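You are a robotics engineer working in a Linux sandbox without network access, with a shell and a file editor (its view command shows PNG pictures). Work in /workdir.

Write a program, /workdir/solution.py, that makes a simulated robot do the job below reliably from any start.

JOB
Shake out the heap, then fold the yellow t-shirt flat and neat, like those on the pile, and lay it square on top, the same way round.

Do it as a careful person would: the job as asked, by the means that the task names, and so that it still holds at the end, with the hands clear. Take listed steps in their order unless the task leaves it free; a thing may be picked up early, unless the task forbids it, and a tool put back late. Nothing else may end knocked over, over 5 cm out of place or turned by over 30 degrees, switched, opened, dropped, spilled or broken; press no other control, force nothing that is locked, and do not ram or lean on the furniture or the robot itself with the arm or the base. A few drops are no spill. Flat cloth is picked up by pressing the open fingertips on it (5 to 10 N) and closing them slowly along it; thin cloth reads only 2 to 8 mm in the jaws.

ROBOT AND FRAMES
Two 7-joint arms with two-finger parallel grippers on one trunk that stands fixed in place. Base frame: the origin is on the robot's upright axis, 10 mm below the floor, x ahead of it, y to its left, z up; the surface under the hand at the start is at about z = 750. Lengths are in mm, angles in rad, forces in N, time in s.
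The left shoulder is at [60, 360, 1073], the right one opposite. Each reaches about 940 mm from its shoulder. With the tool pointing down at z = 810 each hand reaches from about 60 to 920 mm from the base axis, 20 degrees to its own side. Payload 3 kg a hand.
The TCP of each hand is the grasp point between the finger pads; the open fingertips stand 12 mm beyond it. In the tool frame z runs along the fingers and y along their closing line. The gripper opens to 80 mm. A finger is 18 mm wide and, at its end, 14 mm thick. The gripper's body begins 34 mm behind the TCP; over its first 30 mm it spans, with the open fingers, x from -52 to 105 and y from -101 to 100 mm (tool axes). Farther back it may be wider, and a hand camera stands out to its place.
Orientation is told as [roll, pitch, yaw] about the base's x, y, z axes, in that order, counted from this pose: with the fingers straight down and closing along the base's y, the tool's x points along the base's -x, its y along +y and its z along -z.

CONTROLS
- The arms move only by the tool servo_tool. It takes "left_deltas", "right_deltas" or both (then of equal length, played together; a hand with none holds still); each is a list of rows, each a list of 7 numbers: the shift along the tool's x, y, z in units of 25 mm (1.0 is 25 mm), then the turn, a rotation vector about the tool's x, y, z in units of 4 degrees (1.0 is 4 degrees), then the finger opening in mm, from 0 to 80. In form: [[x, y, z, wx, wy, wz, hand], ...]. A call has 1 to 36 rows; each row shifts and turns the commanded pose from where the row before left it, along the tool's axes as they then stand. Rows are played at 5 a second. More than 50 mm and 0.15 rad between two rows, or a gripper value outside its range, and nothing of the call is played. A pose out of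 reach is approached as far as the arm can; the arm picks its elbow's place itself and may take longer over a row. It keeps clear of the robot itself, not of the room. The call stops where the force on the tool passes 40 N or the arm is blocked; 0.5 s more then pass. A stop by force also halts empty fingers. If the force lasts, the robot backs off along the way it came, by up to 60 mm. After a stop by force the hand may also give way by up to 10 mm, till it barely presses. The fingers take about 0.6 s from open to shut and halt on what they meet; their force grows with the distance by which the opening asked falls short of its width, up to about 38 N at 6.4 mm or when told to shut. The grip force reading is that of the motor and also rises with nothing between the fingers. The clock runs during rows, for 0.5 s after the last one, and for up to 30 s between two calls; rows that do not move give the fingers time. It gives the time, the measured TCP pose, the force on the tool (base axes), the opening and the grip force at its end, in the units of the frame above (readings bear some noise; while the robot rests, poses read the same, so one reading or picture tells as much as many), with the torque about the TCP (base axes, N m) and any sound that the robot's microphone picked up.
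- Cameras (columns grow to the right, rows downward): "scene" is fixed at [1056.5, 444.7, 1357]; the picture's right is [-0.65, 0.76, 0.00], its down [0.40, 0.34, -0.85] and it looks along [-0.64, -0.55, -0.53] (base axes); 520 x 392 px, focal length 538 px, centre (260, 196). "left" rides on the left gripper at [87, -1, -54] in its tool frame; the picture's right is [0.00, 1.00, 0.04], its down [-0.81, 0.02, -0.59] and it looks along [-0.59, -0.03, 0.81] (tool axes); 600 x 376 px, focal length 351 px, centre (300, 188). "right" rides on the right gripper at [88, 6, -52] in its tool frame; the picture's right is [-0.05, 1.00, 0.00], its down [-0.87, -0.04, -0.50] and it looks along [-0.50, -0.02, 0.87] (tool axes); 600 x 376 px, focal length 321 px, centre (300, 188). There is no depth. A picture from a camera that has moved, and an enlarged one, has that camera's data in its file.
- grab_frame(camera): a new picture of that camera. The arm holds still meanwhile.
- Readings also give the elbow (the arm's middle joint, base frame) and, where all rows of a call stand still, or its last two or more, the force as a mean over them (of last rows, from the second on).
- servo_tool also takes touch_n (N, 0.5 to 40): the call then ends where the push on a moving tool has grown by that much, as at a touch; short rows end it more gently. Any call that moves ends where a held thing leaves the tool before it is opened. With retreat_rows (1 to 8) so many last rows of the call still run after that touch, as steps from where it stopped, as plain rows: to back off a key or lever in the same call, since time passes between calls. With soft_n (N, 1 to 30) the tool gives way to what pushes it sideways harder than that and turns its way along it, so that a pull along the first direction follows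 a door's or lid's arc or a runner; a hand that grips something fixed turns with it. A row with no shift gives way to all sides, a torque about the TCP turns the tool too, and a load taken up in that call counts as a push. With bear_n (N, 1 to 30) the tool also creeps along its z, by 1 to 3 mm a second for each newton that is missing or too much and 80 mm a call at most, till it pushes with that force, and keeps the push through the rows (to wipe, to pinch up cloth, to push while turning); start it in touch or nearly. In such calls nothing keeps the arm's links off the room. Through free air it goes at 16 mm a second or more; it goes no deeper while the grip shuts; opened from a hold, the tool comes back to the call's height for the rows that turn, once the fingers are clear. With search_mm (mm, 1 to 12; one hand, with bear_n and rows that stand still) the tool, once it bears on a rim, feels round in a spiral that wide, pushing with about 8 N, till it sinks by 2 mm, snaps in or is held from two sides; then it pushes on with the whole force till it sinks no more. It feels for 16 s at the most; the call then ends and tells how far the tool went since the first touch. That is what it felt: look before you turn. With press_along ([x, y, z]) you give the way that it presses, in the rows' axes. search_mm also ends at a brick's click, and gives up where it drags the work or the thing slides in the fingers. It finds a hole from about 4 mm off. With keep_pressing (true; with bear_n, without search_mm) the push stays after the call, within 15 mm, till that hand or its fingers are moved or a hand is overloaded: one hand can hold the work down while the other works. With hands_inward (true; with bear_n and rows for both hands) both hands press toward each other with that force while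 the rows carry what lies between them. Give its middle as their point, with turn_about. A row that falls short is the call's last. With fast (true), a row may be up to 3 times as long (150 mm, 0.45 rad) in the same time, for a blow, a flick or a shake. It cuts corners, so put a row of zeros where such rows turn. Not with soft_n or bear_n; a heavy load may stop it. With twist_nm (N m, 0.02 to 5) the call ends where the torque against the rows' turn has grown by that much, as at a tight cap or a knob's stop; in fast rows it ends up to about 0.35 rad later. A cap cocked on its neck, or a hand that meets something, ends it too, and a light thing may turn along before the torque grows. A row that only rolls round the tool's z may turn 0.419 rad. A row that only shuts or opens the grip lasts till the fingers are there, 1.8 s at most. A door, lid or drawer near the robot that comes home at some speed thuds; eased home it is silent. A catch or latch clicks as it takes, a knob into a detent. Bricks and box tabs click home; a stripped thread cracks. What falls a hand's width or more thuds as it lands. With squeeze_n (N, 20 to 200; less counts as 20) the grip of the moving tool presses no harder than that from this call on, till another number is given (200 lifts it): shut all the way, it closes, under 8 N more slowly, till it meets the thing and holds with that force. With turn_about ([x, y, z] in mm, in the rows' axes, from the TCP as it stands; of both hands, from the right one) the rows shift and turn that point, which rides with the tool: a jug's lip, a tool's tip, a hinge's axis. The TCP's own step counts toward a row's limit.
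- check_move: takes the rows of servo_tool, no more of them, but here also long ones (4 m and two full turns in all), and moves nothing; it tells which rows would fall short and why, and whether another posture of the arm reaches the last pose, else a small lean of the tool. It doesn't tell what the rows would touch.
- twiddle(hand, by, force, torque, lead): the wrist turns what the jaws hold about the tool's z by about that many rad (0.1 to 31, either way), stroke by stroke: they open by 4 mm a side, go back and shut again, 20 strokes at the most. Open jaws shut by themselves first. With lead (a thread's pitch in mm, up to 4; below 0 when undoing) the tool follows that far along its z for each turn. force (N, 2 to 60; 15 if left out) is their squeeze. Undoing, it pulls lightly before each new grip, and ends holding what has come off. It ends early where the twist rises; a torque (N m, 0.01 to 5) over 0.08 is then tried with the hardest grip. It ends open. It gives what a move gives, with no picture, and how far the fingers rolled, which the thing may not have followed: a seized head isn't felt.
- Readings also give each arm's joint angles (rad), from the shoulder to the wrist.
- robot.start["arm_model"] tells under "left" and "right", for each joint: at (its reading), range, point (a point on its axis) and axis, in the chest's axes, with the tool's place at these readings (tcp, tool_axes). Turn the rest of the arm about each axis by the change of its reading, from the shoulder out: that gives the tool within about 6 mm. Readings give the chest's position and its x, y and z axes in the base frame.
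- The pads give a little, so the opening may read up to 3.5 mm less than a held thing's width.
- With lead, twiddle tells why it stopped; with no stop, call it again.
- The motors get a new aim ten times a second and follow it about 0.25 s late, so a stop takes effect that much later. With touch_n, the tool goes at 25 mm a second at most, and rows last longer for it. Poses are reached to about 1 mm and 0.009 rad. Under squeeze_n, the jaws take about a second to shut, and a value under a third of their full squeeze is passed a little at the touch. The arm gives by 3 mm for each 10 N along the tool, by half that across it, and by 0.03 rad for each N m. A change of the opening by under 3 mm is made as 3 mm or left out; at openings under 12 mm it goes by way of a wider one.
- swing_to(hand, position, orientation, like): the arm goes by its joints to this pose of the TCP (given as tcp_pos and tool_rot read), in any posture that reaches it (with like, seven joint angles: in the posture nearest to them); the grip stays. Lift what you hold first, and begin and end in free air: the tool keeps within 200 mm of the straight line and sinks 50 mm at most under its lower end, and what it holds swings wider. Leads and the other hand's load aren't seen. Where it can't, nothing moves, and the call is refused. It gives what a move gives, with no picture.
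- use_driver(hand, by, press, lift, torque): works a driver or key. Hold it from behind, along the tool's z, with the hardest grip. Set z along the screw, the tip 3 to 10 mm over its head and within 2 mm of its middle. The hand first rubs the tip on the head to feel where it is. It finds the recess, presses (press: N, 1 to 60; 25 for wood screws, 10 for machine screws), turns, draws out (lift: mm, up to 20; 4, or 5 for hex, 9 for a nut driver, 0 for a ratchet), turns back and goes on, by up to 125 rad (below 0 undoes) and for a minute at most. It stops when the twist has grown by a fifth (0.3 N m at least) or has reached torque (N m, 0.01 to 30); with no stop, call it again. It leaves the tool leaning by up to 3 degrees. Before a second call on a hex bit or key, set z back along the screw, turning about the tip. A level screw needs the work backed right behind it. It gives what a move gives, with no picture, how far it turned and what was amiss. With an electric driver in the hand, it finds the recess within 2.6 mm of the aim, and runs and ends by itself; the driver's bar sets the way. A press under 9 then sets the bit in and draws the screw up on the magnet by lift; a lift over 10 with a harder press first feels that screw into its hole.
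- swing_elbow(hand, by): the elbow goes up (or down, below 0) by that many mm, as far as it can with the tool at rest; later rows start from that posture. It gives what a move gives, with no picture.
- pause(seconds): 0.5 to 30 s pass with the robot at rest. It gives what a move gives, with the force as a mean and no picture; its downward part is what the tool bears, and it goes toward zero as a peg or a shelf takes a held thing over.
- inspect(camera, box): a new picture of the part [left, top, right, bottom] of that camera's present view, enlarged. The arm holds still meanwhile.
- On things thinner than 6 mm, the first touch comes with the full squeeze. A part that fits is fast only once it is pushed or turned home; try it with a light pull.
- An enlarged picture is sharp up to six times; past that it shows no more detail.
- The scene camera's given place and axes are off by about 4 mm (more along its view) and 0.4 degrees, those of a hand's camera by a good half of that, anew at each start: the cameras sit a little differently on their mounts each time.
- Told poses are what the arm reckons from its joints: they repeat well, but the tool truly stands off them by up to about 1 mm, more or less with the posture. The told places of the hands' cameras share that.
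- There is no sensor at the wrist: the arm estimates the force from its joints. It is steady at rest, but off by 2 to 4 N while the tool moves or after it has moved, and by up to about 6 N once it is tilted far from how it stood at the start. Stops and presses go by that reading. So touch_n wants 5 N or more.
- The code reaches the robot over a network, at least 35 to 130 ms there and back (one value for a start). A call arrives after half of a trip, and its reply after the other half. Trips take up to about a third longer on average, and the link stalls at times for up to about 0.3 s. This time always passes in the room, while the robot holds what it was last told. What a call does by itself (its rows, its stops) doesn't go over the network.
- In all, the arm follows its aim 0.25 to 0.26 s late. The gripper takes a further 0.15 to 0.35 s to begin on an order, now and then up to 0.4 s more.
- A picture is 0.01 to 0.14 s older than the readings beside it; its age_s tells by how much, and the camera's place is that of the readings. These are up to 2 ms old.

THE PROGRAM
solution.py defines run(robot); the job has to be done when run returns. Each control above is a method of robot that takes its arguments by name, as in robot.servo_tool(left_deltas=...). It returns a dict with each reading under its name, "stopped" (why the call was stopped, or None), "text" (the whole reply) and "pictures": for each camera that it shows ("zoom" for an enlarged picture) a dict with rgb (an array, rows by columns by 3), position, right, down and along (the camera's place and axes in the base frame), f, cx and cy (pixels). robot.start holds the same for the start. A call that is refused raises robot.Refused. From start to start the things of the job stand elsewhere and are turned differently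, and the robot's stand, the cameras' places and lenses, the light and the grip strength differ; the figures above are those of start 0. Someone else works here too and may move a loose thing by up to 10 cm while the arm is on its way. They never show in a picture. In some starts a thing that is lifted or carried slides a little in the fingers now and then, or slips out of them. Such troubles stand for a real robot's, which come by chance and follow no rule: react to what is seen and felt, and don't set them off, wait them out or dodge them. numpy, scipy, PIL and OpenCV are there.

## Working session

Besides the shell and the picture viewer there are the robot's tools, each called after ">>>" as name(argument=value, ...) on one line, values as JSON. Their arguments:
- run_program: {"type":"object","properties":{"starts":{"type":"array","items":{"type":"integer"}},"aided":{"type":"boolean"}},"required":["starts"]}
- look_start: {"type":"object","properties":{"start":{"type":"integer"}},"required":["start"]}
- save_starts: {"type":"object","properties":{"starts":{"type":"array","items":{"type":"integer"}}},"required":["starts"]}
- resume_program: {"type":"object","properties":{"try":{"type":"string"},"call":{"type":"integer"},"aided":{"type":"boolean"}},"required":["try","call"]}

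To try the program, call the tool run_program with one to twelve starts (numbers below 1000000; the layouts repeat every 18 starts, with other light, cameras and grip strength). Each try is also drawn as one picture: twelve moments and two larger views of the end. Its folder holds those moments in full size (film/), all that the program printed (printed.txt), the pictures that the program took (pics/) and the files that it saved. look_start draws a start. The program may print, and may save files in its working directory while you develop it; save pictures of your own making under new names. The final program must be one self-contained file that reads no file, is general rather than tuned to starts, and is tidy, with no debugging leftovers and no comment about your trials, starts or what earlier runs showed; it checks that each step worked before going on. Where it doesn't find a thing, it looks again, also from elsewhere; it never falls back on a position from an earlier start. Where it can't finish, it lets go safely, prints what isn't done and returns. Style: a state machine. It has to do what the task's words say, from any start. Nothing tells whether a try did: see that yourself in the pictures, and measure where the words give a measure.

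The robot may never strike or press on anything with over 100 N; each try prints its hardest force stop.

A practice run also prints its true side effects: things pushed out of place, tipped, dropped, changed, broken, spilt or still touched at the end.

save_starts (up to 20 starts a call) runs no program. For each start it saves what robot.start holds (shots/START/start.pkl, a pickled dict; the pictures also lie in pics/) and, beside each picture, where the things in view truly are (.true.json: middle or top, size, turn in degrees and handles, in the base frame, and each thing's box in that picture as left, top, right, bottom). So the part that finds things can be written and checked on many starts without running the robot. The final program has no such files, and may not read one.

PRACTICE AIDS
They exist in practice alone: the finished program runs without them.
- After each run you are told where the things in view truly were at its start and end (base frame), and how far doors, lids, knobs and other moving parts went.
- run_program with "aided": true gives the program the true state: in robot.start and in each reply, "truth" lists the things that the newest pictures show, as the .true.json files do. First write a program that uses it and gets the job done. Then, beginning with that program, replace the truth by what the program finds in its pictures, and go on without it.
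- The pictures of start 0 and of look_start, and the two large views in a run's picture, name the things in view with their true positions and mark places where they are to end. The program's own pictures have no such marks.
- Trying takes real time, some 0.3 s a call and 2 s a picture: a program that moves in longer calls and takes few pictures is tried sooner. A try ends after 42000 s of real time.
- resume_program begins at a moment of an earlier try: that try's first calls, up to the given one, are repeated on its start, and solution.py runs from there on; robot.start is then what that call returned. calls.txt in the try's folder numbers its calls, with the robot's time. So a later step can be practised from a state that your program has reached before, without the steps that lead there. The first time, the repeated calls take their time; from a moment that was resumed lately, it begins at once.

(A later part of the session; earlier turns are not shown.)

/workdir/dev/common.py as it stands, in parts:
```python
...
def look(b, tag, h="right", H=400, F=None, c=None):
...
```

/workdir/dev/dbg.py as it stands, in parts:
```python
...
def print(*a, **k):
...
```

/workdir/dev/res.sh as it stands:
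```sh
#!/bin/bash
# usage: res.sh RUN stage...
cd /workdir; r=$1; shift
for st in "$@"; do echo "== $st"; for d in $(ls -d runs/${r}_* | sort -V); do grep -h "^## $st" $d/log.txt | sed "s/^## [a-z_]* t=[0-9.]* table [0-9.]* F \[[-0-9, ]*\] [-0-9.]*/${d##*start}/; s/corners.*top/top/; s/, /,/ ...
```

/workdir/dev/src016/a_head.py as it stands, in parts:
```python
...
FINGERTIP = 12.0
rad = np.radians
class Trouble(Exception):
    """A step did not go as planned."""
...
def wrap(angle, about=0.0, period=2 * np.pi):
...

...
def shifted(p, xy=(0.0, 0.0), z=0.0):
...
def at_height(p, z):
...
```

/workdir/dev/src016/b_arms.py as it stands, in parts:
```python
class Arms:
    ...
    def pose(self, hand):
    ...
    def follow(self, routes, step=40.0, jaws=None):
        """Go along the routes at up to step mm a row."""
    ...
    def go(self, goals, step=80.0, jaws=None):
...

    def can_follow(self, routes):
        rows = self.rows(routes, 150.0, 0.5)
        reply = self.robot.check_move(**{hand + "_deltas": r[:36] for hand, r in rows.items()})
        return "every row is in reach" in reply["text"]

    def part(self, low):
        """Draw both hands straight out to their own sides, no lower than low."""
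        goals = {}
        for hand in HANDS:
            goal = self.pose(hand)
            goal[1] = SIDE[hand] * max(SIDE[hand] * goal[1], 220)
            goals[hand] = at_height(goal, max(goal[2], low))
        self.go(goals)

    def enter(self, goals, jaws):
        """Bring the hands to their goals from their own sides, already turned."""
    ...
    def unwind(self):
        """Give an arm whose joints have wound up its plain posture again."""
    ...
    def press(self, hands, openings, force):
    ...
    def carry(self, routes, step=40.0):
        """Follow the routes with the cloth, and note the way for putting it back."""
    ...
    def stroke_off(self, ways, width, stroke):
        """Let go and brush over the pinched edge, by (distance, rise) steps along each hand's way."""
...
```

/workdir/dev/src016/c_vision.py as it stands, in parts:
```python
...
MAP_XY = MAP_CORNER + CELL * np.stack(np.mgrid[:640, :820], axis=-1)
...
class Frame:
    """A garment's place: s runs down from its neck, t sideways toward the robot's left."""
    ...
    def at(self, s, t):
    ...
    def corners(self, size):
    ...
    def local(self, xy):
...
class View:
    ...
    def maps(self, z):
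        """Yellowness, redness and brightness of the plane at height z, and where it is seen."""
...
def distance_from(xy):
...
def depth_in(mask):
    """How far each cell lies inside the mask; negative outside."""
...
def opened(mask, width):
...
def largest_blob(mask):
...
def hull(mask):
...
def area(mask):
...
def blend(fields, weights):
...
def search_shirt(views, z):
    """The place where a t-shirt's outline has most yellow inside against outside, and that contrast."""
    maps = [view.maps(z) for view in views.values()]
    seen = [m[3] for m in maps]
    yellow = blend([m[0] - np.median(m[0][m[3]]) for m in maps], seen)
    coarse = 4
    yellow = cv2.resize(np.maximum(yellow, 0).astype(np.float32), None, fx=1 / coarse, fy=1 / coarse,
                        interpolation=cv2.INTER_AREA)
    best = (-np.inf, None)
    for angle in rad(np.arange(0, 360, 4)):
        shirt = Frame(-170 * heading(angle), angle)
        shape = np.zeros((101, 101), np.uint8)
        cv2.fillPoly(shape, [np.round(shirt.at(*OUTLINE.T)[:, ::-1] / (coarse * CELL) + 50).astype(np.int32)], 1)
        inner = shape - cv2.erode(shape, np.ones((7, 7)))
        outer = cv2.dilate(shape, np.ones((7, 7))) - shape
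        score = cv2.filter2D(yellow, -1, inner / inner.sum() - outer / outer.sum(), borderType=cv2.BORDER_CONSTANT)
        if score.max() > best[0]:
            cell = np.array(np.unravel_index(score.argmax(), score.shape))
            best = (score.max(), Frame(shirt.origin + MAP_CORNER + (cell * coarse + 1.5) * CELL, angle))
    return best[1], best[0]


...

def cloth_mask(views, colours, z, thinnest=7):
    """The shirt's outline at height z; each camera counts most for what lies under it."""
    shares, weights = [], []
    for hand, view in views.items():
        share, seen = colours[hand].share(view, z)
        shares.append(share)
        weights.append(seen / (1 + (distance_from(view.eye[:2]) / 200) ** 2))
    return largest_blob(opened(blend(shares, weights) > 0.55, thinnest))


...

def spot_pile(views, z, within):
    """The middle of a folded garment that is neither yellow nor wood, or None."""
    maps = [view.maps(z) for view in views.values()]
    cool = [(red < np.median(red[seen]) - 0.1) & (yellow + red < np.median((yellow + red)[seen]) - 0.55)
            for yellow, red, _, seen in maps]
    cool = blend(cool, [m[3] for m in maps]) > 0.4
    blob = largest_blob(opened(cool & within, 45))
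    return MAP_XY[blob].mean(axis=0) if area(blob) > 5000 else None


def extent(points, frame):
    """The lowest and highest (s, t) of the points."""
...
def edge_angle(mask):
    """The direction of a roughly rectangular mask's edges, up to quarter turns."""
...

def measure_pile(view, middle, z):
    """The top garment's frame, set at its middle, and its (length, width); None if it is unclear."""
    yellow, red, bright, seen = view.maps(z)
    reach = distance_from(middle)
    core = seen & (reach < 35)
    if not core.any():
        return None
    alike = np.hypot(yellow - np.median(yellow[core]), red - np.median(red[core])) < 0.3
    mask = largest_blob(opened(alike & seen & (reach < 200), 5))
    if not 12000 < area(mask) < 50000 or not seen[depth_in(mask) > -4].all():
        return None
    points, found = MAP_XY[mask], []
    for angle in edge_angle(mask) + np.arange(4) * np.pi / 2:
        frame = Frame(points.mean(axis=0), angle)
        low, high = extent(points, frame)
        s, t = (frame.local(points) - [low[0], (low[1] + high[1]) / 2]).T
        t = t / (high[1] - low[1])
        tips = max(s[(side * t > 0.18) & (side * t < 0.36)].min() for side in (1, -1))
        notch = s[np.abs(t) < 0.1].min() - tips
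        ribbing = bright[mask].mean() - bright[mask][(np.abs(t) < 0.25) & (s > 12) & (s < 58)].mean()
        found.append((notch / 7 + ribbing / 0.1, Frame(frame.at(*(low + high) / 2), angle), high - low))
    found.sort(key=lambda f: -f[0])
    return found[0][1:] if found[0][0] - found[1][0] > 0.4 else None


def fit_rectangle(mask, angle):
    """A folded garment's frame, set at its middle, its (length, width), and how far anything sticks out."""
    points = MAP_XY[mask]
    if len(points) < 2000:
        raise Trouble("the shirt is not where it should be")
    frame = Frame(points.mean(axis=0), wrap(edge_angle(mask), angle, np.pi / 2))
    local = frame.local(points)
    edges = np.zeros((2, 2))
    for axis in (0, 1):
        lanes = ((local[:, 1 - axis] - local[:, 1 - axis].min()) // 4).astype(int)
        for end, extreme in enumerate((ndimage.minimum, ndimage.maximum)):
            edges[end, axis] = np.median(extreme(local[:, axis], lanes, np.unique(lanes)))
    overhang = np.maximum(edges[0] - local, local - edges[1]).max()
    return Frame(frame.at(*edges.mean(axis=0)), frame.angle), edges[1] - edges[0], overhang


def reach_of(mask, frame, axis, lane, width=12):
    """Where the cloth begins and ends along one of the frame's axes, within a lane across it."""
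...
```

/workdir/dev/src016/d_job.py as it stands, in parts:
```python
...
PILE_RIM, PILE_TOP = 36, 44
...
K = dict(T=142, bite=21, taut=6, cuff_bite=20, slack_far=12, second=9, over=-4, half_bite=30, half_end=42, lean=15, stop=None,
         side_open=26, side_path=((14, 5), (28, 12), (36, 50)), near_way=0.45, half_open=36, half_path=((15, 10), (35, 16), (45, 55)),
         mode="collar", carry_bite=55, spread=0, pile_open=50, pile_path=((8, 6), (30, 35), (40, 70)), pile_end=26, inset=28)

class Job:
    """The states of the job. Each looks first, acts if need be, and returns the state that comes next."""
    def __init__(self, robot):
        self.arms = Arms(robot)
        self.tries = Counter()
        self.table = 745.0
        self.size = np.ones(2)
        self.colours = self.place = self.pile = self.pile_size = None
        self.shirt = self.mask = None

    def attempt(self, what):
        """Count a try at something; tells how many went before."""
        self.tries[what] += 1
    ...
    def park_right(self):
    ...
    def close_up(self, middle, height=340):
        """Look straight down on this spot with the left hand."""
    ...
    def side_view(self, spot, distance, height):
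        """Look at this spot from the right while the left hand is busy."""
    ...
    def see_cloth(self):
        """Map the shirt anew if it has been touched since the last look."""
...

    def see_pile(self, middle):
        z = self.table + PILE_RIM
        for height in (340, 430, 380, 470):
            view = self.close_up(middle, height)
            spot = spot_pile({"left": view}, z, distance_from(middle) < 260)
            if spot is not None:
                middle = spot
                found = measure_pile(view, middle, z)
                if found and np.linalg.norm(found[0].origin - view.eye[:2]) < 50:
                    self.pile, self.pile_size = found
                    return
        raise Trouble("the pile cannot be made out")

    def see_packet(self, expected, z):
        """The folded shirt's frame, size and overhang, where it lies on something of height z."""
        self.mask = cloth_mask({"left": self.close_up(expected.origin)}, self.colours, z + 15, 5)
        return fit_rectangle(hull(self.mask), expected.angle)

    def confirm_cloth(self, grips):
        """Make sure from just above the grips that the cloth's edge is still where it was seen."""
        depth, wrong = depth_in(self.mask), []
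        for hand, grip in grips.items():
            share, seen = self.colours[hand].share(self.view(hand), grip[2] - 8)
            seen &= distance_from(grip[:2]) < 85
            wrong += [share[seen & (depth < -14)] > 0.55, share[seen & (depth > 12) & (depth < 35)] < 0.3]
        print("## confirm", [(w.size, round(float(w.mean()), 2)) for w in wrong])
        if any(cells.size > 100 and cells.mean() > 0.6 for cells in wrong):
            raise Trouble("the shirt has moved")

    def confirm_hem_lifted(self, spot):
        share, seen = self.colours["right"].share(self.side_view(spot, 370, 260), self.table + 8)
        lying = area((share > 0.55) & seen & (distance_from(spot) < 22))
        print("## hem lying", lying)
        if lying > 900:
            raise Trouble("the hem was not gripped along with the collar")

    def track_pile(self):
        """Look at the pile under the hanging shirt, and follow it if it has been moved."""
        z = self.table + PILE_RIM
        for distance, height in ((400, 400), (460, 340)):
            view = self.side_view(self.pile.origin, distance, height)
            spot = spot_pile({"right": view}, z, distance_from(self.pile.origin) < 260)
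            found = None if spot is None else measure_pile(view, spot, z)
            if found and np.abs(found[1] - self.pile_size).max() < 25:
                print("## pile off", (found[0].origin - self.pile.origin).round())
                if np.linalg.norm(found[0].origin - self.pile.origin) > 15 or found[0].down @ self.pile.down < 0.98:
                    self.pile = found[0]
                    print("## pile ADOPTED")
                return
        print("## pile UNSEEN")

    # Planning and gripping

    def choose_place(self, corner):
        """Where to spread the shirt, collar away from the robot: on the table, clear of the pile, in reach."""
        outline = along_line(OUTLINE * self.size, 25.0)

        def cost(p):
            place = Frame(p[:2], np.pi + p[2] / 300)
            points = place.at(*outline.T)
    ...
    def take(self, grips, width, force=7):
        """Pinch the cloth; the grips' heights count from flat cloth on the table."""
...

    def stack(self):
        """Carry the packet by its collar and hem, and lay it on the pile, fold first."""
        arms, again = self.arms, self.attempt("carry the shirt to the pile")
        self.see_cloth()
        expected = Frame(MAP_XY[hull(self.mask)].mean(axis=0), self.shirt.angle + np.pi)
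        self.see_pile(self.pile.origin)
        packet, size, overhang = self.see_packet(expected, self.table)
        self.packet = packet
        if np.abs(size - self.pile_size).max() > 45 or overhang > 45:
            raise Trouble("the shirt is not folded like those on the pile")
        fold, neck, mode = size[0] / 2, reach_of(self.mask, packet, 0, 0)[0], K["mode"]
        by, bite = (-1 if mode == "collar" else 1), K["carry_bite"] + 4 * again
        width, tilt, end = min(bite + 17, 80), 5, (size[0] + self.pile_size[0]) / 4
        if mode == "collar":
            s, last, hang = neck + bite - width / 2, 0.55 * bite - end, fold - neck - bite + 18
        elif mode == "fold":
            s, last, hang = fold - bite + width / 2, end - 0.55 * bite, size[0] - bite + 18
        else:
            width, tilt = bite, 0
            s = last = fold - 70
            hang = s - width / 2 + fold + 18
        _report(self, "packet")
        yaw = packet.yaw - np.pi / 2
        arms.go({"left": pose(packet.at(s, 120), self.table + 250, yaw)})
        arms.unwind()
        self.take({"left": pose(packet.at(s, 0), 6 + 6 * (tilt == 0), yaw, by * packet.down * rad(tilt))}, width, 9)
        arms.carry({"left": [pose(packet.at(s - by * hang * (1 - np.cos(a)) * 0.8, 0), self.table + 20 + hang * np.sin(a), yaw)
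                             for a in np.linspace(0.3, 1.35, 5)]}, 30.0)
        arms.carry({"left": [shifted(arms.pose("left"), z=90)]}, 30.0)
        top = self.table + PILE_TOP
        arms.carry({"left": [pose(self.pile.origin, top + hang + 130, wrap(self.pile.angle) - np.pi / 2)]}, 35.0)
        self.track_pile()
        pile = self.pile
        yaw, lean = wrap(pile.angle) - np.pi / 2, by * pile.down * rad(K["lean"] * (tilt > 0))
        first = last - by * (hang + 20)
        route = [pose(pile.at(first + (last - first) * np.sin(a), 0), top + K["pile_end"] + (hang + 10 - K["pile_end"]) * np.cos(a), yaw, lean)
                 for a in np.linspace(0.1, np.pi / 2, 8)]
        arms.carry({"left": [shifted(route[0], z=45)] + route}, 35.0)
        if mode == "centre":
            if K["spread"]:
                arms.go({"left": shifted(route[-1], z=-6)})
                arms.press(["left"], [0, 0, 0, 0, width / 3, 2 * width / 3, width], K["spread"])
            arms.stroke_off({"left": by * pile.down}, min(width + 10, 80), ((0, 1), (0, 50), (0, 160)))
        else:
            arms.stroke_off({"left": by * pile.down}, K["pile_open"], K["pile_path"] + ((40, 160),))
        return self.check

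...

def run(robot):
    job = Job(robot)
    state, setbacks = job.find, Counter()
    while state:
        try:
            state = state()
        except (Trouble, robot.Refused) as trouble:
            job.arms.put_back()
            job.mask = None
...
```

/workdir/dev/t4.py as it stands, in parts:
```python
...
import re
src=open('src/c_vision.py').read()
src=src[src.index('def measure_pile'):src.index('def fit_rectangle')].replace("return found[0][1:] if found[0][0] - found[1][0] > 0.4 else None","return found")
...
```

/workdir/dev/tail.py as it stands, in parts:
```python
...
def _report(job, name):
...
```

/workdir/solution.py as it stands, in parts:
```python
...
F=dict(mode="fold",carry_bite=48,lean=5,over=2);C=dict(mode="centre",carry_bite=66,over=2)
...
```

```bash
cd /workdir && python3 - <<'EOF'
import re
p='src/d_job.py';s=open(p).read()
a=s.index('    def confirm_cloth');b=s.index('    # Planning and gripping')
s=s[:a]+'''    def confirm_cloth(self, grips):
        """Check from just above the grips that the cloth is still where it was mapped; if not, map it once more."""
        depth, wrong = depth_in(self.mask), []
        for hand, grip in grips.items():
            share, seen = self.colours[hand].share(self.view(hand), grip[2] - 8)
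            seen &= distance_from(grip[:2]) < 85
            wrong += [share[seen & (depth < -14)] > 0.55, share[seen & (depth > 12) & (depth < 35)] < 0.3]
        print("## confirm", [(w.size, round(float(w.mean()), 2)) for w in wrong])
        self.in_doubt = not self.in_doubt and any(cells.size > 100 and cells.mean() > 0.6 for cells in wrong)
        if self.in_doubt:
            raise Trouble("the shirt seems to have moved")

    def confirm_hem_lifted(self, spot):
        share, seen = self.colours["right"].share(self.side_view(spot, 370, 260), self.table + 8)
        print("## hem lying", area((share > 0.55) & seen & (distance_from(spot) < 22)))
        if area((share > 0.55) & seen & (distance_from(spot) < 22)) > 500:
            raise Trouble("the hem was not gripped along with the collar")

    def track_pile(self):
        """Look at the pile under the hanging shirt, and follow it if it has been moved."""
        z, known = self.table + PILE_RIM, self.pile
        for distance, height in ((400, 400), (460, 340)):
            view = self.side_view(known.origin, distance, height)
            mask = pile_mask(view, z, known.origin)
            if mask is None:
                continue
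            pile, size = bounding_box(mask, wrap(edge_angle(mask), known.angle, np.pi / 2))
            print("## pile off", (pile.origin - known.origin).round(), np.degrees(pile.angle - known.angle).round(), (size - self.pile_size).round())
            if np.linalg.norm(pile.origin - known.origin) < 16 and abs(pile.angle - known.angle) < rad(10):
                return
            if np.abs(size - self.pile_size).max() < 12:
                self.pile = pile
                print("## pile ADOPTED")
                return
        print("## pile UNSEEN")

'''+s[b:]
a=s.index('    def see_pile');b=s.index('    def confirm_cloth')
s=s[:a]+'''    def see_pile(self, middle):
        """Measure the pile from straight above, and note how yellow the things around it look."""
        z = self.table + PILE_RIM
        for height in (340, 430, 380, 470):
            view = self.close_up(middle, height)
            mask = pile_mask(view, z, middle)
            found = None if mask is None else find_collar(mask, view.maps(z)[2])
            if found and np.linalg.norm(found[0].origin - middle) < 50:
                self.pile, self.pile_size = found
                share, seen = self.colours["left"].share(view, z)
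                self.yellow_at_pile = np.percentile(share[seen & (distance_from(middle) < 150)], 97)
                return
            spot = spot_pile({"left": view}, z, distance_from(middle) < 260)
            middle = middle if spot is None else spot
        raise Trouble("the pile cannot be made out")

    def see_packet(self, expected, z, level=0.55):
        """The folded shirt's frame, size and overhang, where it lies on something of height z."""
        self.mask = cloth_mask({"left": self.close_up(expected.origin)}, self.colours, z + 15, 5, level)
        return fit_rectangle(hull(self.mask), expected.angle)

'''+s[b:]
a=s.index('    def stack');b=s.index('def run(')
s=s[:a]+'''    def stack(self):
        """Carry the packet by its collar and hem, and lay it on the pile, fold first."""
        arms, bite = self.arms, K["carry_bite"] + 5 * self.attempt("carry the shirt to the pile")
        self.see_cloth()
        expected = Frame(MAP_XY[hull(self.mask)].mean(axis=0), self.shirt.angle + np.pi)
        self.see_pile(self.pile.origin)
        packet, size, overhang = self.see_packet(expected, self.table)
        self.packet = packet
        if np.abs(size - self.pile_size).max() > 45 or overhang > 45:
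            raise Trouble("the shirt is not folded like those on the pile")
        _report(self, "packet")
        held, width = reach_of(self.mask, packet, 0, 0)[0] + bite, min(bite + 17, 80)
        s, hang, yaw = held - width / 2, size[0] / 2 - held + 18, packet.yaw - np.pi / 2
        arms.go({"left": pose(packet.at(s, 120), self.table + 250, yaw)})
        arms.unwind()
        self.take({"left": pose(packet.at(s, 0), 6, yaw, -packet.down * rad(6))}, width, 9)
        arms.carry({"left": [pose(packet.at(s + hang * (1 - np.cos(a)), 0), self.table + 20 + hang * np.sin(a), yaw)
                             for a in np.linspace(0.3, 1.35, 5)]}, 30.0)
        self.confirm_hem_lifted(packet.at(45 - size[0] / 2, 0))
        arms.carry({"left": [shifted(arms.pose("left"), z=90)]}, 30.0)
        top = self.table + PILE_TOP
        arms.carry({"left": [pose(self.pile.origin, top + hang + 130, wrap(self.pile.angle) - np.pi / 2)]}, 35.0)
        self.track_pile()
        pile = self.pile
        route = [pose(pile.at(held - K["land"] + (hang + 20) * (1 - np.sin(a)), 0), top + 26 + (hang - 16) * np.cos(a),
                      wrap(pile.angle) - rad(88), -pile.down * rad(15)) for a in np.linspace(0.1, np.pi / 2, 8)]
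        arms.carry({"left": [shifted(route[0], z=45)] + route}, 35.0)
        arms.stroke_off({"left": -pile.down}, K["pile_open"], K["pile_path"] + ((40, 160),))
        return self.check

    def check(self):
        """See that the shirt lies square on the pile."""
        self.side_view(self.pile.origin, 330, 200)
        packet, size, overhang = self.see_packet(self.pile, self.table + PILE_TOP,
                                                 np.clip(self.yellow_at_pile + 0.06, 0.55, 0.7))
        off = np.abs(np.abs(self.pile.local(packet.corners(size))) - self.pile_size / 2).max()
        if max(off, np.abs(size - self.pile_size).max()) > 25 or overhang > 15:
            print(f"Not done: the shirt is on the pile, but not square: its edges are up to {off:.0f} mm "
                  f"off those of the pile, and cloth sticks out by {overhang:.0f} mm.")
        else:
            print(f"Done: the shirt measures {size[0]:.0f} x {size[1]:.0f} mm and lies within {off:.0f} mm "
                  "of the pile's edges.")
        return None


'''+s[b:]
s=s.replace('''         mode="collar", carry_bite=55, spread=0, pile_open=50, pile_path=((8, 6), (30, 35), (40, 70)), pile_end=26, inset=28)''','''         carry_bite=53, land=11, pile_open=50, pile_path=((8, 6), (30, 35), (40, 70)))''')
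s=s.replace('''        self.shirt = self.mask = None
''','''        self.shirt = self.mask = None
        self.yellow_at_pile = 0.0
        self.in_doubt = False
''')
open(p,'w').write(s)

p='src/c_vision.py';s=open(p).read()
a=s.index('def measure_pile');b=s.index('def fit_rectangle')
s=s[:a]+'''def bounding_box(mask, angle):
    """The frame at the middle of the mask's box with this direction, and its (length, width)."""
    frame = Frame((0, 0), angle)
    low, high = extent(MAP_XY[mask], frame)
    return Frame(frame.at(*(low + high) / 2), angle), high - low


def pile_mask(view, z, near):
    """The outline of the pile's top garment near this spot; None unless all of it is in view."""
    middle = spot_pile({"": view}, z, distance_from(near) < 260)
    if middle is None:
        return None
    yellow, red, _, seen = view.maps(z)
    reach = distance_from(middle)
    core = seen & (reach < 35)
    if not core.any():
        return None
    alike = np.hypot(yellow - np.median(yellow[core]), red - np.median(red[core])) < 0.3
    mask = largest_blob(opened(alike & seen & (reach < 200), 5))
    return mask if 12000 < area(mask) < 50000 and seen[depth_in(mask) > -4].all() else None


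def find_collar(mask, bright):
    """A folded garment's box, turned so that s runs down from its collar; None if that is unclear."""
    found = []
    for angle in edge_angle(mask) + np.arange(4) * np.pi / 2:
        frame, size = bounding_box(mask, angle)
        s, t = frame.local(MAP_XY[mask]).T
        s, t = s + size[0] / 2, t / size[1]
        tips = max(s[(side * t > 0.18) & (side * t < 0.36)].min() for side in (1, -1))
        notch = s[np.abs(t) < 0.1].min() - tips
        ribbing = bright[mask].mean() - bright[mask][(np.abs(t) < 0.25) & (s > 12) & (s < 58)].mean()
        found.append((notch / 7 + ribbing / 0.1, frame, size))
    found.sort(key=lambda f: -f[0])
    return found[0][1:] if found[0][0] - found[1][0] > 0.8 else None


'''+s[b:]
s=s.replace('def cloth_mask(views, colours, z, thinnest=7):','def cloth_mask(views, colours, z, thinnest=7, level=0.55):').replace('blend(shares, weights) > 0.55, thinnest','blend(shares, weights) > level, thinnest')
s=s.replace('''    maps = [view.maps(z) for view in views.values()]
    cool =''','''    maps = [view.maps(z) for view in views]
    cool =''').replace('spot_pile({"": view}','spot_pile([view]')
open(p,'w').write(s)
p='src/d_job.py';s=open(p).read()
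s=s.replace('spot_pile({"left": view}','spot_pile([view]').replace('spot_pile(views,','spot_pile(views.values(),')
open(p,'w').write(s)
p='src/b_arms.py';s=open(p).read()
a=s.index('    def can_follow');b=s.index('    def part(')
s=s[:a]+s[b:]
open(p,'w').write(s)
EOF
cat > dev/var.py <<'EOF'
VARIANTS={"all":dict(pat=10,sleeve=0),
0:dict(sleeve=1), 9:dict(sleeve=2), 10:dict(sleeve=1,pat=20), 12:dict(sleeve=2,pat=20), 13:dict(sleeve=3), 14:dict(sleeve=3,pat=20), 16:dict(), 17:dict(pat=20),
119:dict(), 2:dict(), 11:dict(sleeve=2), 3:dict(sleeve=1)}
def _top(job): return round(SPY.truth["yellow t-shirt"]["top_z"]-job.table)
def _pat(job,F,spots,z,force,yaw):
    out=[_top(job)]
    for k,(s,t,w) in enumerate(spots):
        g=pose(F.at(s,t),z+FINGERTIP,yaw)
        job.arms.follow({"left":[at_height(job.arms.pose("left"),max(job.arms.pose("left")[2],g[2]+45)),shifted(g,z=45),g]},45.,w)
        job.arms.press(["left"],[w]*4,force)
        zz=round(job.arms.pose("left")[2]-12-job.table)
        job.arms.go({"left":shifted(g,z=50)});out.append((zz,_top(job)))
    print("## pat",out)
_check0=Job.check
def check(self):
    _check0(self)
    self.arms.unwind()
    _pat(self,self.pile,[(68,0,80),(20,0,40),(-15,0,40),(-50,0,80),(-65,0,20)],self.table+58,K["pat"],wrap(self.pile.angle)-np.pi)
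    self.arms.go({"left":shifted(self.arms.pose("left"),z=100)})
    return _check0(self)
Job.check=check
_fs=Job.fold_side
def fold_side(self,side):
    _fs(self,side)
    if K["sleeve"] and (side<0 or K["sleeve"]==3):
        self.see_cloth();self.mask=None;self.park_right();F=self.shirt;self.arms.unwind()
        if K["sleeve"]==1:
            _pat(self,F,[(90,20,40),(90,-15,40)],self.table+14,10,F.yaw-np.pi/2)
        else:
            a=_top(self);h=13 if side<0 else 9
            route=[pose(F.at(88,-side*t),self.table+FINGERTIP+h+up,F.yaw-np.pi/2) for t,up in ((-25,55),(-20,0),(55,0),(65,12),(65,60))]
            self.arms.enter({"left":route[0]},24);self.arms.follow({"left":route},20.)
            print("## brush",a,_top(self))
Job.fold_side=fold_side
EOF
dev/build.sh && python3 dev/mock2.py 0
```

```text
1034 solution.py
## variant {'pat': 10, 'sleeve': 0} {'sleeve': 1}
## find t=17.9 table 750.0 F [445, 49] 344.0 size [1. 1.] pile [626, 383] 283.3 [169, 158] place [768, 0] 180.0 
## confirm [(3123, 0.0), (2138, 0.0), (3492, 0.0), (2176, 0.0)]
## stray 0.5
## smooth t=37.8 table 750.0 F [769, 0] 180.0 offplace [-1, 0] -0.0 
## confirm [(4645, 0.0), (1376, 0.97), (2602, 0.0), (1456, 1.0)]
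## fold_left t=50.0 table 750.0 F [769, 0] 180.0 edges [[-123, 60], [-207, 76], [-134, 76], [-134, 76], [-134, 76]] 
## confirm [(5132, 0.03), (1392, 0.49), (3007, 0.0), (1435, 1.0)]
## pat [9, (14, 9), (14, 9)]
## fold_right t=75.9 table 750.0 F [769, 0] 180.0 edges [[-60, 60], [-77, 76], [-77, 76], [-77, 76], [-77, 76]] 
## confirm [(4216, 0.0), (1369, 1.0), (5155, 0.32), (1366, 0.0)]
## fold_half t=88.0 table 750.0 F [768, 0] 180.0 
## packet t=93.4 table 750.0 F [503, 0] 360.0 rect [0, 0] 0.0 size [168, 153] over 0 
## confirm [(2245, 0.0), (2270, 0.14)]
## hem lying 1514.25
## pile UNSEEN
## stack t=120.1 table 750.0 F [626, 383] 283.3 
## pat [9, (58, 9), (58, 9), (58, 9), (58, 9), (58, 9)]
## check t=150.9 table 750.0 F [626, 383] 283.3 rect [0, 0] 0.3 size [170, 156] over 0 
wall 2
```

>>> run_program(starts=[0,9,10,12,13,14,16,17,119,2,11,3], aided=true)

```text
start 0: the program ran to its end; ended at 242 s after 148 calls; force stops 0; side effects: none; picture: runs/017_start0/film.png
truly, at the start (base frame, mm): yellow t-shirt middle [601.0, 2.0, 752.0], its own corners (two of the hem, then the upper outer ends) [[742.0, -176.0, 752.0], [812.0, 84.0, 754.0], [571.0, 226.0, 753.0], [462.0, -177.0, 753.0]], the middle of its top edge [446.0, 44.0, 752.0], 100% lying open; folded blue t-shirt middle [628.0, 384.0, 787.0]; folded green t-shirt middle [621.0, 388.0, 767.0]; linen board middle [622.0, 388.0, 754.0], turned 13.0 degrees
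truly, at the end (base frame, mm): yellow t-shirt middle [629.0, 377.0, 807.0], its own corners (two of the hem, then the upper outer ends) [[595.0, 438.0, 814.0], [649.0, 455.0, 813.0], [581.0, 404.0, 822.0], [602.0, 370.0, 803.0]], the middle of its top edge [617.0, 453.0, 815.0], 27% lying open; folded blue t-shirt middle [628.0, 384.0, 784.0]; linen board middle [622.0, 388.0, 754.0], turned 13.0 degrees
TROUBLE check the left hand fell short by 61 mm
TROUBLE check the left hand fell short by 68 mm
TROUBLE check the left hand fell short by 62 mm
TROUBLE check the left hand fell short by 61 mm
wall 2109

start 9: the program ran to its end; ended at 209 s after 126 calls; force stops 0; side effects: none; picture: runs/017_start9/film.png
truly, at the start (base frame, mm): yellow t-shirt middle [660.0, 36.0, 737.0], its own corners (two of the hem, then the upper outer ends) [[841.0, -101.0, 737.0], [844.0, 168.0, 739.0], [575.0, 246.0, 738.0], [570.0, -172.0, 738.0]], the middle of its top edge [499.0, 38.0, 737.0], 100% lying open; folded blue t-shirt middle [565.0, 433.0, 772.0]; folded green t-shirt middle [564.0, 424.0, 752.0]; linen board middle [563.0, 425.0, 739.0], turned 126.0 degrees
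truly, at the end (base frame, mm): yellow t-shirt middle [585.0, 440.0, 786.0], its own corners (two of the hem, then the upper outer ends) [[529.0, 390.0, 789.0], [586.0, 471.0, 775.0], [568.0, 400.0, 797.0], [609.0, 387.0, 784.0]], the middle of its top edge [515.0, 383.0, 779.0], 28% lying open; folded blue t-shirt middle [565.0, 433.0, 767.0]; folded green t-shirt middle [564.0, 424.0, 751.0]; linen board middle [563.0, 425.0, 739.0], turned 126.0 degrees
wall 2220

start 10: the program ran to its end; ended at 211 s after 138 calls; force stops 0; side effects: none; picture: runs/017_start10/film.png
truly, at the start (base frame, mm): yellow t-shirt middle [596.0, 22.0, 738.0], its own corners (two of the hem, then the upper outer ends) [[774.0, -118.0, 737.0], [782.0, 151.0, 740.0], [515.0, 234.0, 738.0], [502.0, -184.0, 739.0]], the middle of its top edge [435.0, 27.0, 737.0], 100% lying open; folded blue t-shirt middle [632.0, 469.0, 772.0]; folded green t-shirt middle [625.0, 465.0, 753.0]; linen board middle [625.0, 466.0, 739.0], turned 64.0 degrees
truly, at the end (base frame, mm): yellow t-shirt middle [645.0, 460.0, 782.0], its own corners (two of the hem, then the upper outer ends) [[561.0, 478.0, 779.0], [602.0, 538.0, 780.0], [602.0, 446.0, 779.0], [681.0, 436.0, 775.0]], the middle of its top edge [575.0, 488.0, 780.0], 26% lying open; folded blue t-shirt middle [633.0, 469.0, 764.0]; folded green t-shirt middle [625.0, 465.0, 750.0]; linen board middle [625.0, 466.0, 739.0], turned 64.0 degrees
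wall 2080

start 12: the program ran to its end; ended at 222 s after 138 calls; force stops 0; side effects: none; picture: runs/017_start12/film.png
truly, at the start (base frame, mm): yellow t-shirt middle [576.0, 35.0, 737.0], its own corners (two of the hem, then the upper outer ends) [[758.0, -99.0, 737.0], [758.0, 170.0, 739.0], [488.0, 244.0, 737.0], [489.0, -174.0, 738.0]], the middle of its top edge [415.0, 34.0, 736.0], 100% lying open; folded blue t-shirt middle [579.0, 411.0, 771.0]; folded green t-shirt middle [574.0, 405.0, 752.0]; linen board middle [574.0, 405.0, 738.0], turned 90.0 degrees
truly, at the end (base frame, mm): yellow t-shirt middle [587.0, 407.0, 782.0], its own corners (two of the hem, then the upper outer ends) [[510.0, 379.0, 779.0], [513.0, 443.0, 777.0], [561.0, 356.0, 790.0], [606.0, 350.0, 779.0]], the middle of its top edge [507.0, 405.0, 776.0], 26% lying open; folded blue t-shirt middle [579.0, 411.0, 763.0]; folded green t-shirt middle [573.0, 405.0, 749.0]; linen board middle [574.0, 405.0, 738.0], turned 90.0 degrees
TROUBLE fold_half stopped in row 14 (left hand): the arm was blocked (arm near the other arm); the commanded pose is n
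wall 2303

start 13: the program ran to its end; ended at 210 s after 132 calls; force stops 0; side effects: none; picture: runs/017_start13/film.png
truly, at the start (base frame, mm): yellow t-shirt middle [536.0, 26.0, 742.0], its own corners (two of the hem, then the upper outer ends) [[674.0, -154.0, 742.0], [749.0, 105.0, 745.0], [510.0, 251.0, 743.0], [394.0, -150.0, 743.0]], the middle of its top edge [382.0, 71.0, 742.0], 100% lying open; folded blue t-shirt middle [593.0, 429.0, 777.0]; folded green t-shirt middle [587.0, 423.0, 757.0]; linen board middle [588.0, 424.0, 744.0], turned 84.0 degrees
truly, at the end (base frame, mm): yellow t-shirt middle [611.0, 420.0, 789.0], its own corners (two of the hem, then the upper outer ends) [[541.0, 421.0, 790.0], [576.0, 503.0, 795.0], [556.0, 384.0, 791.0], [619.0, 434.0, 786.0]], the middle of its top edge [520.0, 433.0, 782.0], 32% lying open; folded blue t-shirt middle [594.0, 429.0, 770.0]; linen board middle [588.0, 424.0, 744.0], turned 84.0 degrees
wall 2000

start 14: the program ran to its end; ended at 211 s after 133 calls; force stops 0; side effects: none; picture: runs/017_start14/film.png
truly, at the start (base frame, mm): yellow t-shirt middle [508.0, 17.0, 744.0], its own corners (two of the hem, then the upper outer ends) [[651.0, -159.0, 743.0], [718.0, 102.0, 746.0], [475.0, 241.0, 744.0], [371.0, -164.0, 744.0]], the middle of its top edge [352.0, 57.0, 743.0], 100% lying open; folded blue t-shirt middle [580.0, 445.0, 778.0]; folded green t-shirt middle [576.0, 438.0, 759.0]; linen board middle [576.0, 439.0, 745.0], turned 105.0 degrees
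truly, at the end (base frame, mm): yellow t-shirt middle [594.0, 444.0, 789.0], its own corners (two of the hem, then the upper outer ends) [[538.0, 392.0, 786.0], [522.0, 488.0, 781.0], [553.0, 409.0, 796.0], [559.0, 456.0, 785.0]], the middle of its top edge [506.0, 431.0, 786.0], 32% lying open; folded blue t-shirt middle [580.0, 446.0, 771.0]; folded green t-shirt middle [576.0, 438.0, 756.0]; linen board middle [576.0, 439.0, 745.0], turned 105.0 degrees
wall 1986

start 16: the program ran to its end; ended at 194 s after 119 calls; force stops 0; side effects: none; picture: runs/017_start16/film.png
truly, at the start (base frame, mm): yellow t-shirt middle [564.0, 2.0, 740.0], its own corners (two of the hem, then the upper outer ends) [[765.0, -102.0, 740.0], [722.0, 164.0, 742.0], [444.0, 194.0, 741.0], [511.0, -219.0, 741.0]], the middle of its top edge [405.0, -24.0, 739.0], 100% lying open; folded blue t-shirt middle [530.0, 425.0, 774.0]; folded green t-shirt middle [522.0, 420.0, 755.0]; linen board middle [523.0, 421.0, 742.0], turned 72.0 degrees
truly, at the end (base frame, mm): yellow t-shirt middle [539.0, 420.0, 789.0], its own corners (two of the hem, then the upper outer ends) [[449.0, 423.0, 792.0], [479.0, 477.0, 791.0], [494.0, 412.0, 786.0], [567.0, 392.0, 779.0]], the middle of its top edge [458.0, 442.0, 791.0], 28% lying open; linen board middle [523.0, 421.0, 742.0], turned 72.0 degrees
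wall 2362

start 17: the program ran to its end; ended at 184 s after 119 calls; force stops 0; side effects: none; picture: runs/017_start17/film.png
truly, at the start (base frame, mm): yellow t-shirt middle [485.0, 33.0, 741.0], its own corners (two of the hem, then the upper outer ends) [[665.0, -104.0, 741.0], [669.0, 165.0, 743.0], [400.0, 244.0, 742.0], [394.0, -174.0, 742.0]], the middle of its top edge [324.0, 36.0, 740.0], 100% lying open; folded blue t-shirt middle [500.0, 427.0, 775.0]; folded green t-shirt middle [501.0, 418.0, 756.0]; linen board middle [500.0, 419.0, 743.0], turned 136.0 degrees
truly, at the end (base frame, mm): yellow t-shirt middle [510.0, 437.0, 788.0], its own corners (two of the hem, then the upper outer ends) [[496.0, 356.0, 783.0], [439.0, 415.0, 784.0], [503.0, 388.0, 802.0], [488.0, 403.0, 779.0]], the middle of its top edge [454.0, 394.0, 780.0], 28% lying open; folded blue t-shirt middle [500.0, 428.0, 768.0]; folded green t-shirt middle [500.0, 419.0, 754.0]; linen board middle [500.0, 419.0, 743.0], turned 136.0 degrees
wall 1969

start 119: the program ran to its end; ended at 180 s after 120 calls; force stops 0; side effects: none; picture: runs/017_start119/film.png
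truly, at the start (base frame, mm): yellow t-shirt middle [512.0, -13.0, 745.0], its own corners (two of the hem, then the upper outer ends) [[683.0, -162.0, 745.0], [704.0, 107.0, 748.0], [441.0, 202.0, 746.0], [408.0, -215.0, 746.0]], the middle of its top edge [352.0, 0.0, 745.0], 100% lying open; folded blue t-shirt middle [501.0, 416.0, 780.0]; folded green t-shirt middle [494.0, 411.0, 761.0]; linen board middle [495.0, 412.0, 747.0], turned 80.0 degrees
truly, at the end (base frame, mm): yellow t-shirt middle [509.0, 411.0, 791.0], its own corners (two of the hem, then the upper outer ends) [[433.0, 403.0, 789.0], [449.0, 461.0, 787.0], [467.0, 374.0, 796.0], [485.0, 450.0, 791.0]], the middle of its top edge [437.0, 420.0, 787.0], 27% lying open; folded blue t-shirt middle [502.0, 416.0, 773.0]; folded green t-shirt middle [494.0, 411.0, 758.0]; linen board middle [495.0, 412.0, 747.0], turned 80.0 degrees
wall 1930

start 2: the program ran to its end; ended at 138 s after 95 calls; force stops 0; side effects: none; picture: runs/017_start2/film.png
truly, at the start (base frame, mm): yellow t-shirt middle [678.0, 6.0, 750.0], its own corners (two of the hem, then the upper outer ends) [[892.0, -68.0, 750.0], [811.0, 189.0, 752.0], [531.0, 179.0, 751.0], [657.0, -219.0, 751.0]], the middle of its top edge [524.0, -42.0, 749.0], 100% lying open; folded blue t-shirt middle [619.0, 399.0, 784.0]; folded green t-shirt middle [619.0, 390.0, 765.0]; linen board middle [619.0, 391.0, 752.0], turned 132.0 degrees
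truly, at the end (base frame, mm): yellow t-shirt middle [663.0, 23.0, 755.0], its own corners (two of the hem, then the upper outer ends) [[490.0, -21.0, 768.0], [493.0, 37.0, 764.0], [755.0, -17.0, 757.0], [740.0, 72.0, 764.0]], the middle of its top edge [813.0, 40.0, 750.0], 53% lying open; folded green t-shirt middle [619.0, 390.0, 765.0]; folded blue t-shirt middle [619.0, 399.0, 784.0]; linen board middle [619.0, 391.0, 752.0], turned 132.0 degrees
TROUBLE fold_right the left hand fell short by 28 mm
TROUBLE fold_half stopped in row 4 (right hand): the held thing left the tool; the commanded pose is now the measured 
TROUBLE fold_half the left hand fell short by 19 mm
TROUBLE fold_half the left hand fell short by 19 mm
TROUBLE fold_half the right hand fell short by 20 mm
wall 1003

start 11: the program ran to its end; ended at 202 s after 126 calls; force stops 0; side effects: none; picture: runs/017_start11/film.png
truly, at the start (base frame, mm): yellow t-shirt middle [512.0, -13.0, 745.0], its own corners (two of the hem, then the upper outer ends) [[683.0, -162.0, 745.0], [704.0, 107.0, 748.0], [441.0, 202.0, 746.0], [408.0, -215.0, 746.0]], the middle of its top edge [352.0, 0.0, 745.0], 100% lying open; folded blue t-shirt middle [501.0, 416.0, 780.0]; folded green t-shirt middle [494.0, 411.0, 761.0]; linen board middle [495.0, 412.0, 747.0], turned 80.0 degrees
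truly, at the end (base frame, mm): yellow t-shirt middle [514.0, 413.0, 792.0], its own corners (two of the hem, then the upper outer ends) [[439.0, 395.0, 792.0], [467.0, 470.0, 793.0], [469.0, 370.0, 800.0], [492.0, 468.0, 797.0]], the middle of its top edge [423.0, 423.0, 791.0], 29% lying open; folded blue t-shirt middle [502.0, 416.0, 774.0]; folded green t-shirt middle [494.0, 411.0, 759.0]; linen board middle [495.0, 412.0, 747.0], turned 80.0 degrees
wall 2200

start 3: the program ran to its end; ended at 215 s after 142 calls; force stops 0; side effects: none; picture: runs/017_start3/film.png
truly, at the start (base frame, mm): yellow t-shirt middle [556.0, 27.0, 734.0], its own corners (two of the hem, then the upper outer ends) [[769.0, -51.0, 734.0], [692.0, 207.0, 736.0], [413.0, 203.0, 735.0], [531.0, -198.0, 735.0]], the middle of its top edge [402.0, -19.0, 733.0], 100% lying open; linen board middle [503.0, 395.0, 736.0], turned 119.0 degrees
truly, at the end (base frame, mm): yellow t-shirt middle [518.0, 410.0, 782.0], its own corners (two of the hem, then the upper outer ends) [[482.0, 369.0, 786.0], [467.0, 411.0, 782.0], [504.0, 366.0, 785.0], [492.0, 423.0, 787.0]], the middle of its top edge [456.0, 386.0, 774.0], 27% lying open; folded blue t-shirt middle [506.0, 403.0, 764.0]; folded green t-shirt middle [504.0, 394.0, 748.0]; linen board middle [503.0, 395.0, 736.0], turned 119.0 degrees
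TROUBLE fold_half stopped in row 14 (left hand): the arm was blocked (arm near the other arm); the commanded pose is n
wall 2372
```

```bash
cd /workdir && dev/res.sh 017 packet check; for d in $(ls -d runs/017_* | sort -V); do echo "-- ${d##*start}" $(grep -h "^## pat\|^## brush\|^## pile\|^## hem\|^Done\|^Not done" $d/log.txt | sed 's/## //; s/the shirt measures//; s/mm and lies within/off/; s/mm of the pile.s edges.//; s/the shirt is on the pile, but not square: its edges are up to//; s/mm off those of the pile, and cloth sticks out by/out/; s/, /,/g' | head -8); done; W=2000 python3 dev/tops.py 017 240 fold_right:left:-1 stack:left:1 check:left:0 check:left:-1
```

```text
== packet
0 rect 0,0 0.0 size 156,156 over 2 | neck -63,6,35 own -69,-25,12 -68,34,13 -32,-39,19 4,-31,9 top 47
3 rect 0,0 0.0 size 168,152 over 4 | neck -79,4,1 own -43,-21,8 -37,22,12 -18,-30,14 -9,24,11 top 30
9 rect 0,0 0.0 size 169,151 over 4 | neck -77,-20,18 own -64,-16,12 -54,32,17 -19,-20,20 1,-60,11 top 41
10 rect 0,0 0.0 size 155,158 over 4 | neck -71,-10,22 own -72,-27,11 -62,40,14 -20,-34,12 52,-16,4 top 48
11 rect 0,0 0.0 size 168,147 over 9 | neck -81,-6,25 own -60,-18,9 -51,32,9 -23,-49,16 -26,50,12 top 48
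12 rect 0,0 0.0 size 151,143 over 3 | neck -73,-6,27 own -71,-24,13 -63,26,11 -18,-53,22 16,-56,10 top 61
13 rect 0,0 0.0 size 166,171 over 13 | neck -85,-7,12 own -57,-15,8 -54,47,10 -32,-48,14 13,13,4 top 44
14 rect 0,0 0.0 size 173,173 over 2 | neck -80,7,8 own -51,-27,12 -52,24,13 -36,-24,14 -22,17,9 top 41
16 rect 0,0 0.0 size 156,170 over 8 | neck -51,0,36 own -74,-24,16 -65,34,14 -29,-20,12 43,-20,5 top 52
17 rect 0,0 0.0 size 161,156 over 3 | neck -67,8,7 own -59,-25,9 -57,27,13 -21,-29,28 -35,-7,5 top 43
119 rect 0,0 0.0 size 153,158 over 3 | neck -73,-6,11 own -70,-23,10 -61,35,10 -24,-43,17 -27,31,9 top 44
== check
0 rect -3,-1 -0.9 size 176,160 over 3 | neck -70,7,66 own -59,-18,64 -64,37,63 -30,-40,72 8,-27,54 top 88
0 rect -1,-1 -1.8 size 173,158 over 5 | neck -69,7,65 own -59,-18,64 -64,38,63 -29,-40,72 8,-27,54 top 88
0 rect -1,0 -2.1 size 173,157 over 6 | neck -69,7,65 own -59,-18,64 -64,38,63 -29,-40,72 8,-27,54 top 88
0 rect -1,-1 -2.0 size 172,158 over 5 | neck -69,7,65 own -59,-18,64 -63,38,63 -29,-40,72 9,-27,53 top 88
3 rect 8,0 -0.3 size 166,149 over 5 | neck -50,11,42 own -36,-17,54 -28,27,50 -18,-31,53 0,25,55 top 66
9 rect 10,-3 -7.1 size 174,151 over 11 | neck -72,-8,44 own -57,-11,54 37,20,40 -20,-26,62 6,-61,49 top 72
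10 rect 7,-2 1.6 size 153,145 over 5 | neck -60,-8,44 own -68,-23,43 -57,49,44 -17,-34,43 58,-10,39 top 66
11 rect 3,2 -2.9 size 173,145 over 8 | neck -78,-6,48 own -58,-30,49 -44,48,50 -23,-50,57 -19,51,54 top 70
12 rect 2,3 0.6 size 164,141 over 6 | neck -70,-3,42 own -68,-29,45 -64,35,43 -17,-52,56 28,-58,45 top 72
13 rect 4,-4 -8.5 size 175,166 over 7 | neck -77,0,42 own -55,-10,50 -28,75,54 -37,-45,50 21,10,46 top 72
14 rect 3,-2 -5.5 size 181,169 over 6 | neck -76,7,44 own -55,-39,44 -45,58,39 -36,-26,54 -18,17,43 top 66
16 rect 1,0 0.0 size 165,167 over 9 | neck -73,-4,54 own -76,-25,55 -64,36,54 -29,-21,49 46,-17,42 top 83
17 rect 9,2 0.3 size 168,152 over 4 | neck -54,13,41 own -53,-44,44 -49,38,45 -25,-27,63 -24,-6,40 top 68
119 rect 2,-5 -0.1 size 162,149 over 6 | neck -62,-6,43 own -63,-24,45 -58,36,43 -25,-46,52 -20,31,47 top 67
-- 0 pat [36,(6,35),(7,35)] hem lying 0.0 pile off [ 3. -2.] 1.0 [8. 5.] Done: 176 x 160 off 8 Done: 173 x 158 off 5 Done: 173 x 157 off 5 Done: 172 x 158 off 5 Not done: the shirt is not folded on the pile. This step failed: None (the left hand fell short by 61 mm)
-- 2 Not done: the shirt is not folded on the pile. This step failed: Turn the collar end over onto the hem,so that the chest lies on top. (the right hand fell short by 20 mm)
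-- 3 pat [30,(5,27),(8,26)] hem lying 0.0 pile off [-1. 3.] 3.0 [7. 4.] Done: 167 x 148 off 10 pat [84,(50,84),(50,81),(51,71),(52,66),(50,66)] Done: 166 x 149 off 9
-- 9 brush 33 26 hem lying 24.75 pile off [ 1. 11.] 3.0 [9. 6.] Not done: 26 out 11 mm. pat [87,(42,82),(47,79),(48,72),(45,71),(44,72)] Done: 174 x 151 off 21
-- 10 pat [29,(5,25),(6,25)] hem lying 0.0 pile off [ 1. -1.] 4.0 [5. 5.] Done: 159 x 152 off 13 pat [89,(37,85),(41,84),(40,74),(37,66),(36,66)] Done: 153 x 145 off 16
-- 11 brush 29 26 hem lying 87.75 pile off [2. 3.] 5.0 [3. 7.] Done: 176 x 151 off 14 pat [84,(43,85),(48,84),(48,78),(50,70),(47,70)] Done: 173 x 145 off 12
-- 12 brush 27 27 hem lying 0.0 pile off [ 1. 11.] 3.0 [ 6. 11.] Done: 165 x 145 off 8 pat [91,(40,91),(40,89),(40,81),(40,71),(37,72)] Done: 164 x 141 off 11
-- 13 brush 34 36 brush 38 38 hem lying 0.0 pile off [-4. 7.] 3.0 [4. 8.] Done: 177 x 170 off 23 pat [90,(42,78),(45,74),(46,72),(44,72),(44,72)] Done: 175 x 166 off 20
-- 14 brush 31 30 brush 37 37 hem lying 60.75 pile off [-5. 6.] 3.0 [ 0. -0.] Done: 183 x 173 off 14 pat [82,(40,77),(44,74),(42,71),(41,66),(43,66)] Done: 181 x 169 off 15
-- 16 hem lying 0.0 pile off [5. 7.] 4.0 [2. 7.] Done: 172 x 171 off 8 pat [95,(42,95),(51,96),(46,91),(49,82),(46,83)] Done: 165 x 167 off 4
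-- 17 hem lying 407.25 pile off [-2. 6.] 2.0 [5. 3.] Done: 170 x 155 off 13 pat [86,(43,83),(45,81),(46,75),(44,68),(44,68)] Done: 168 x 152 off 10
-- 119 hem lying 0.0 pile off [2. 5.] 4.0 [4. 8.] Done: 162 x 155 off 7 pat [94,(45,93),(45,88),(47,83),(47,67),(44,67)] Done: 162 x 149 off 9
```

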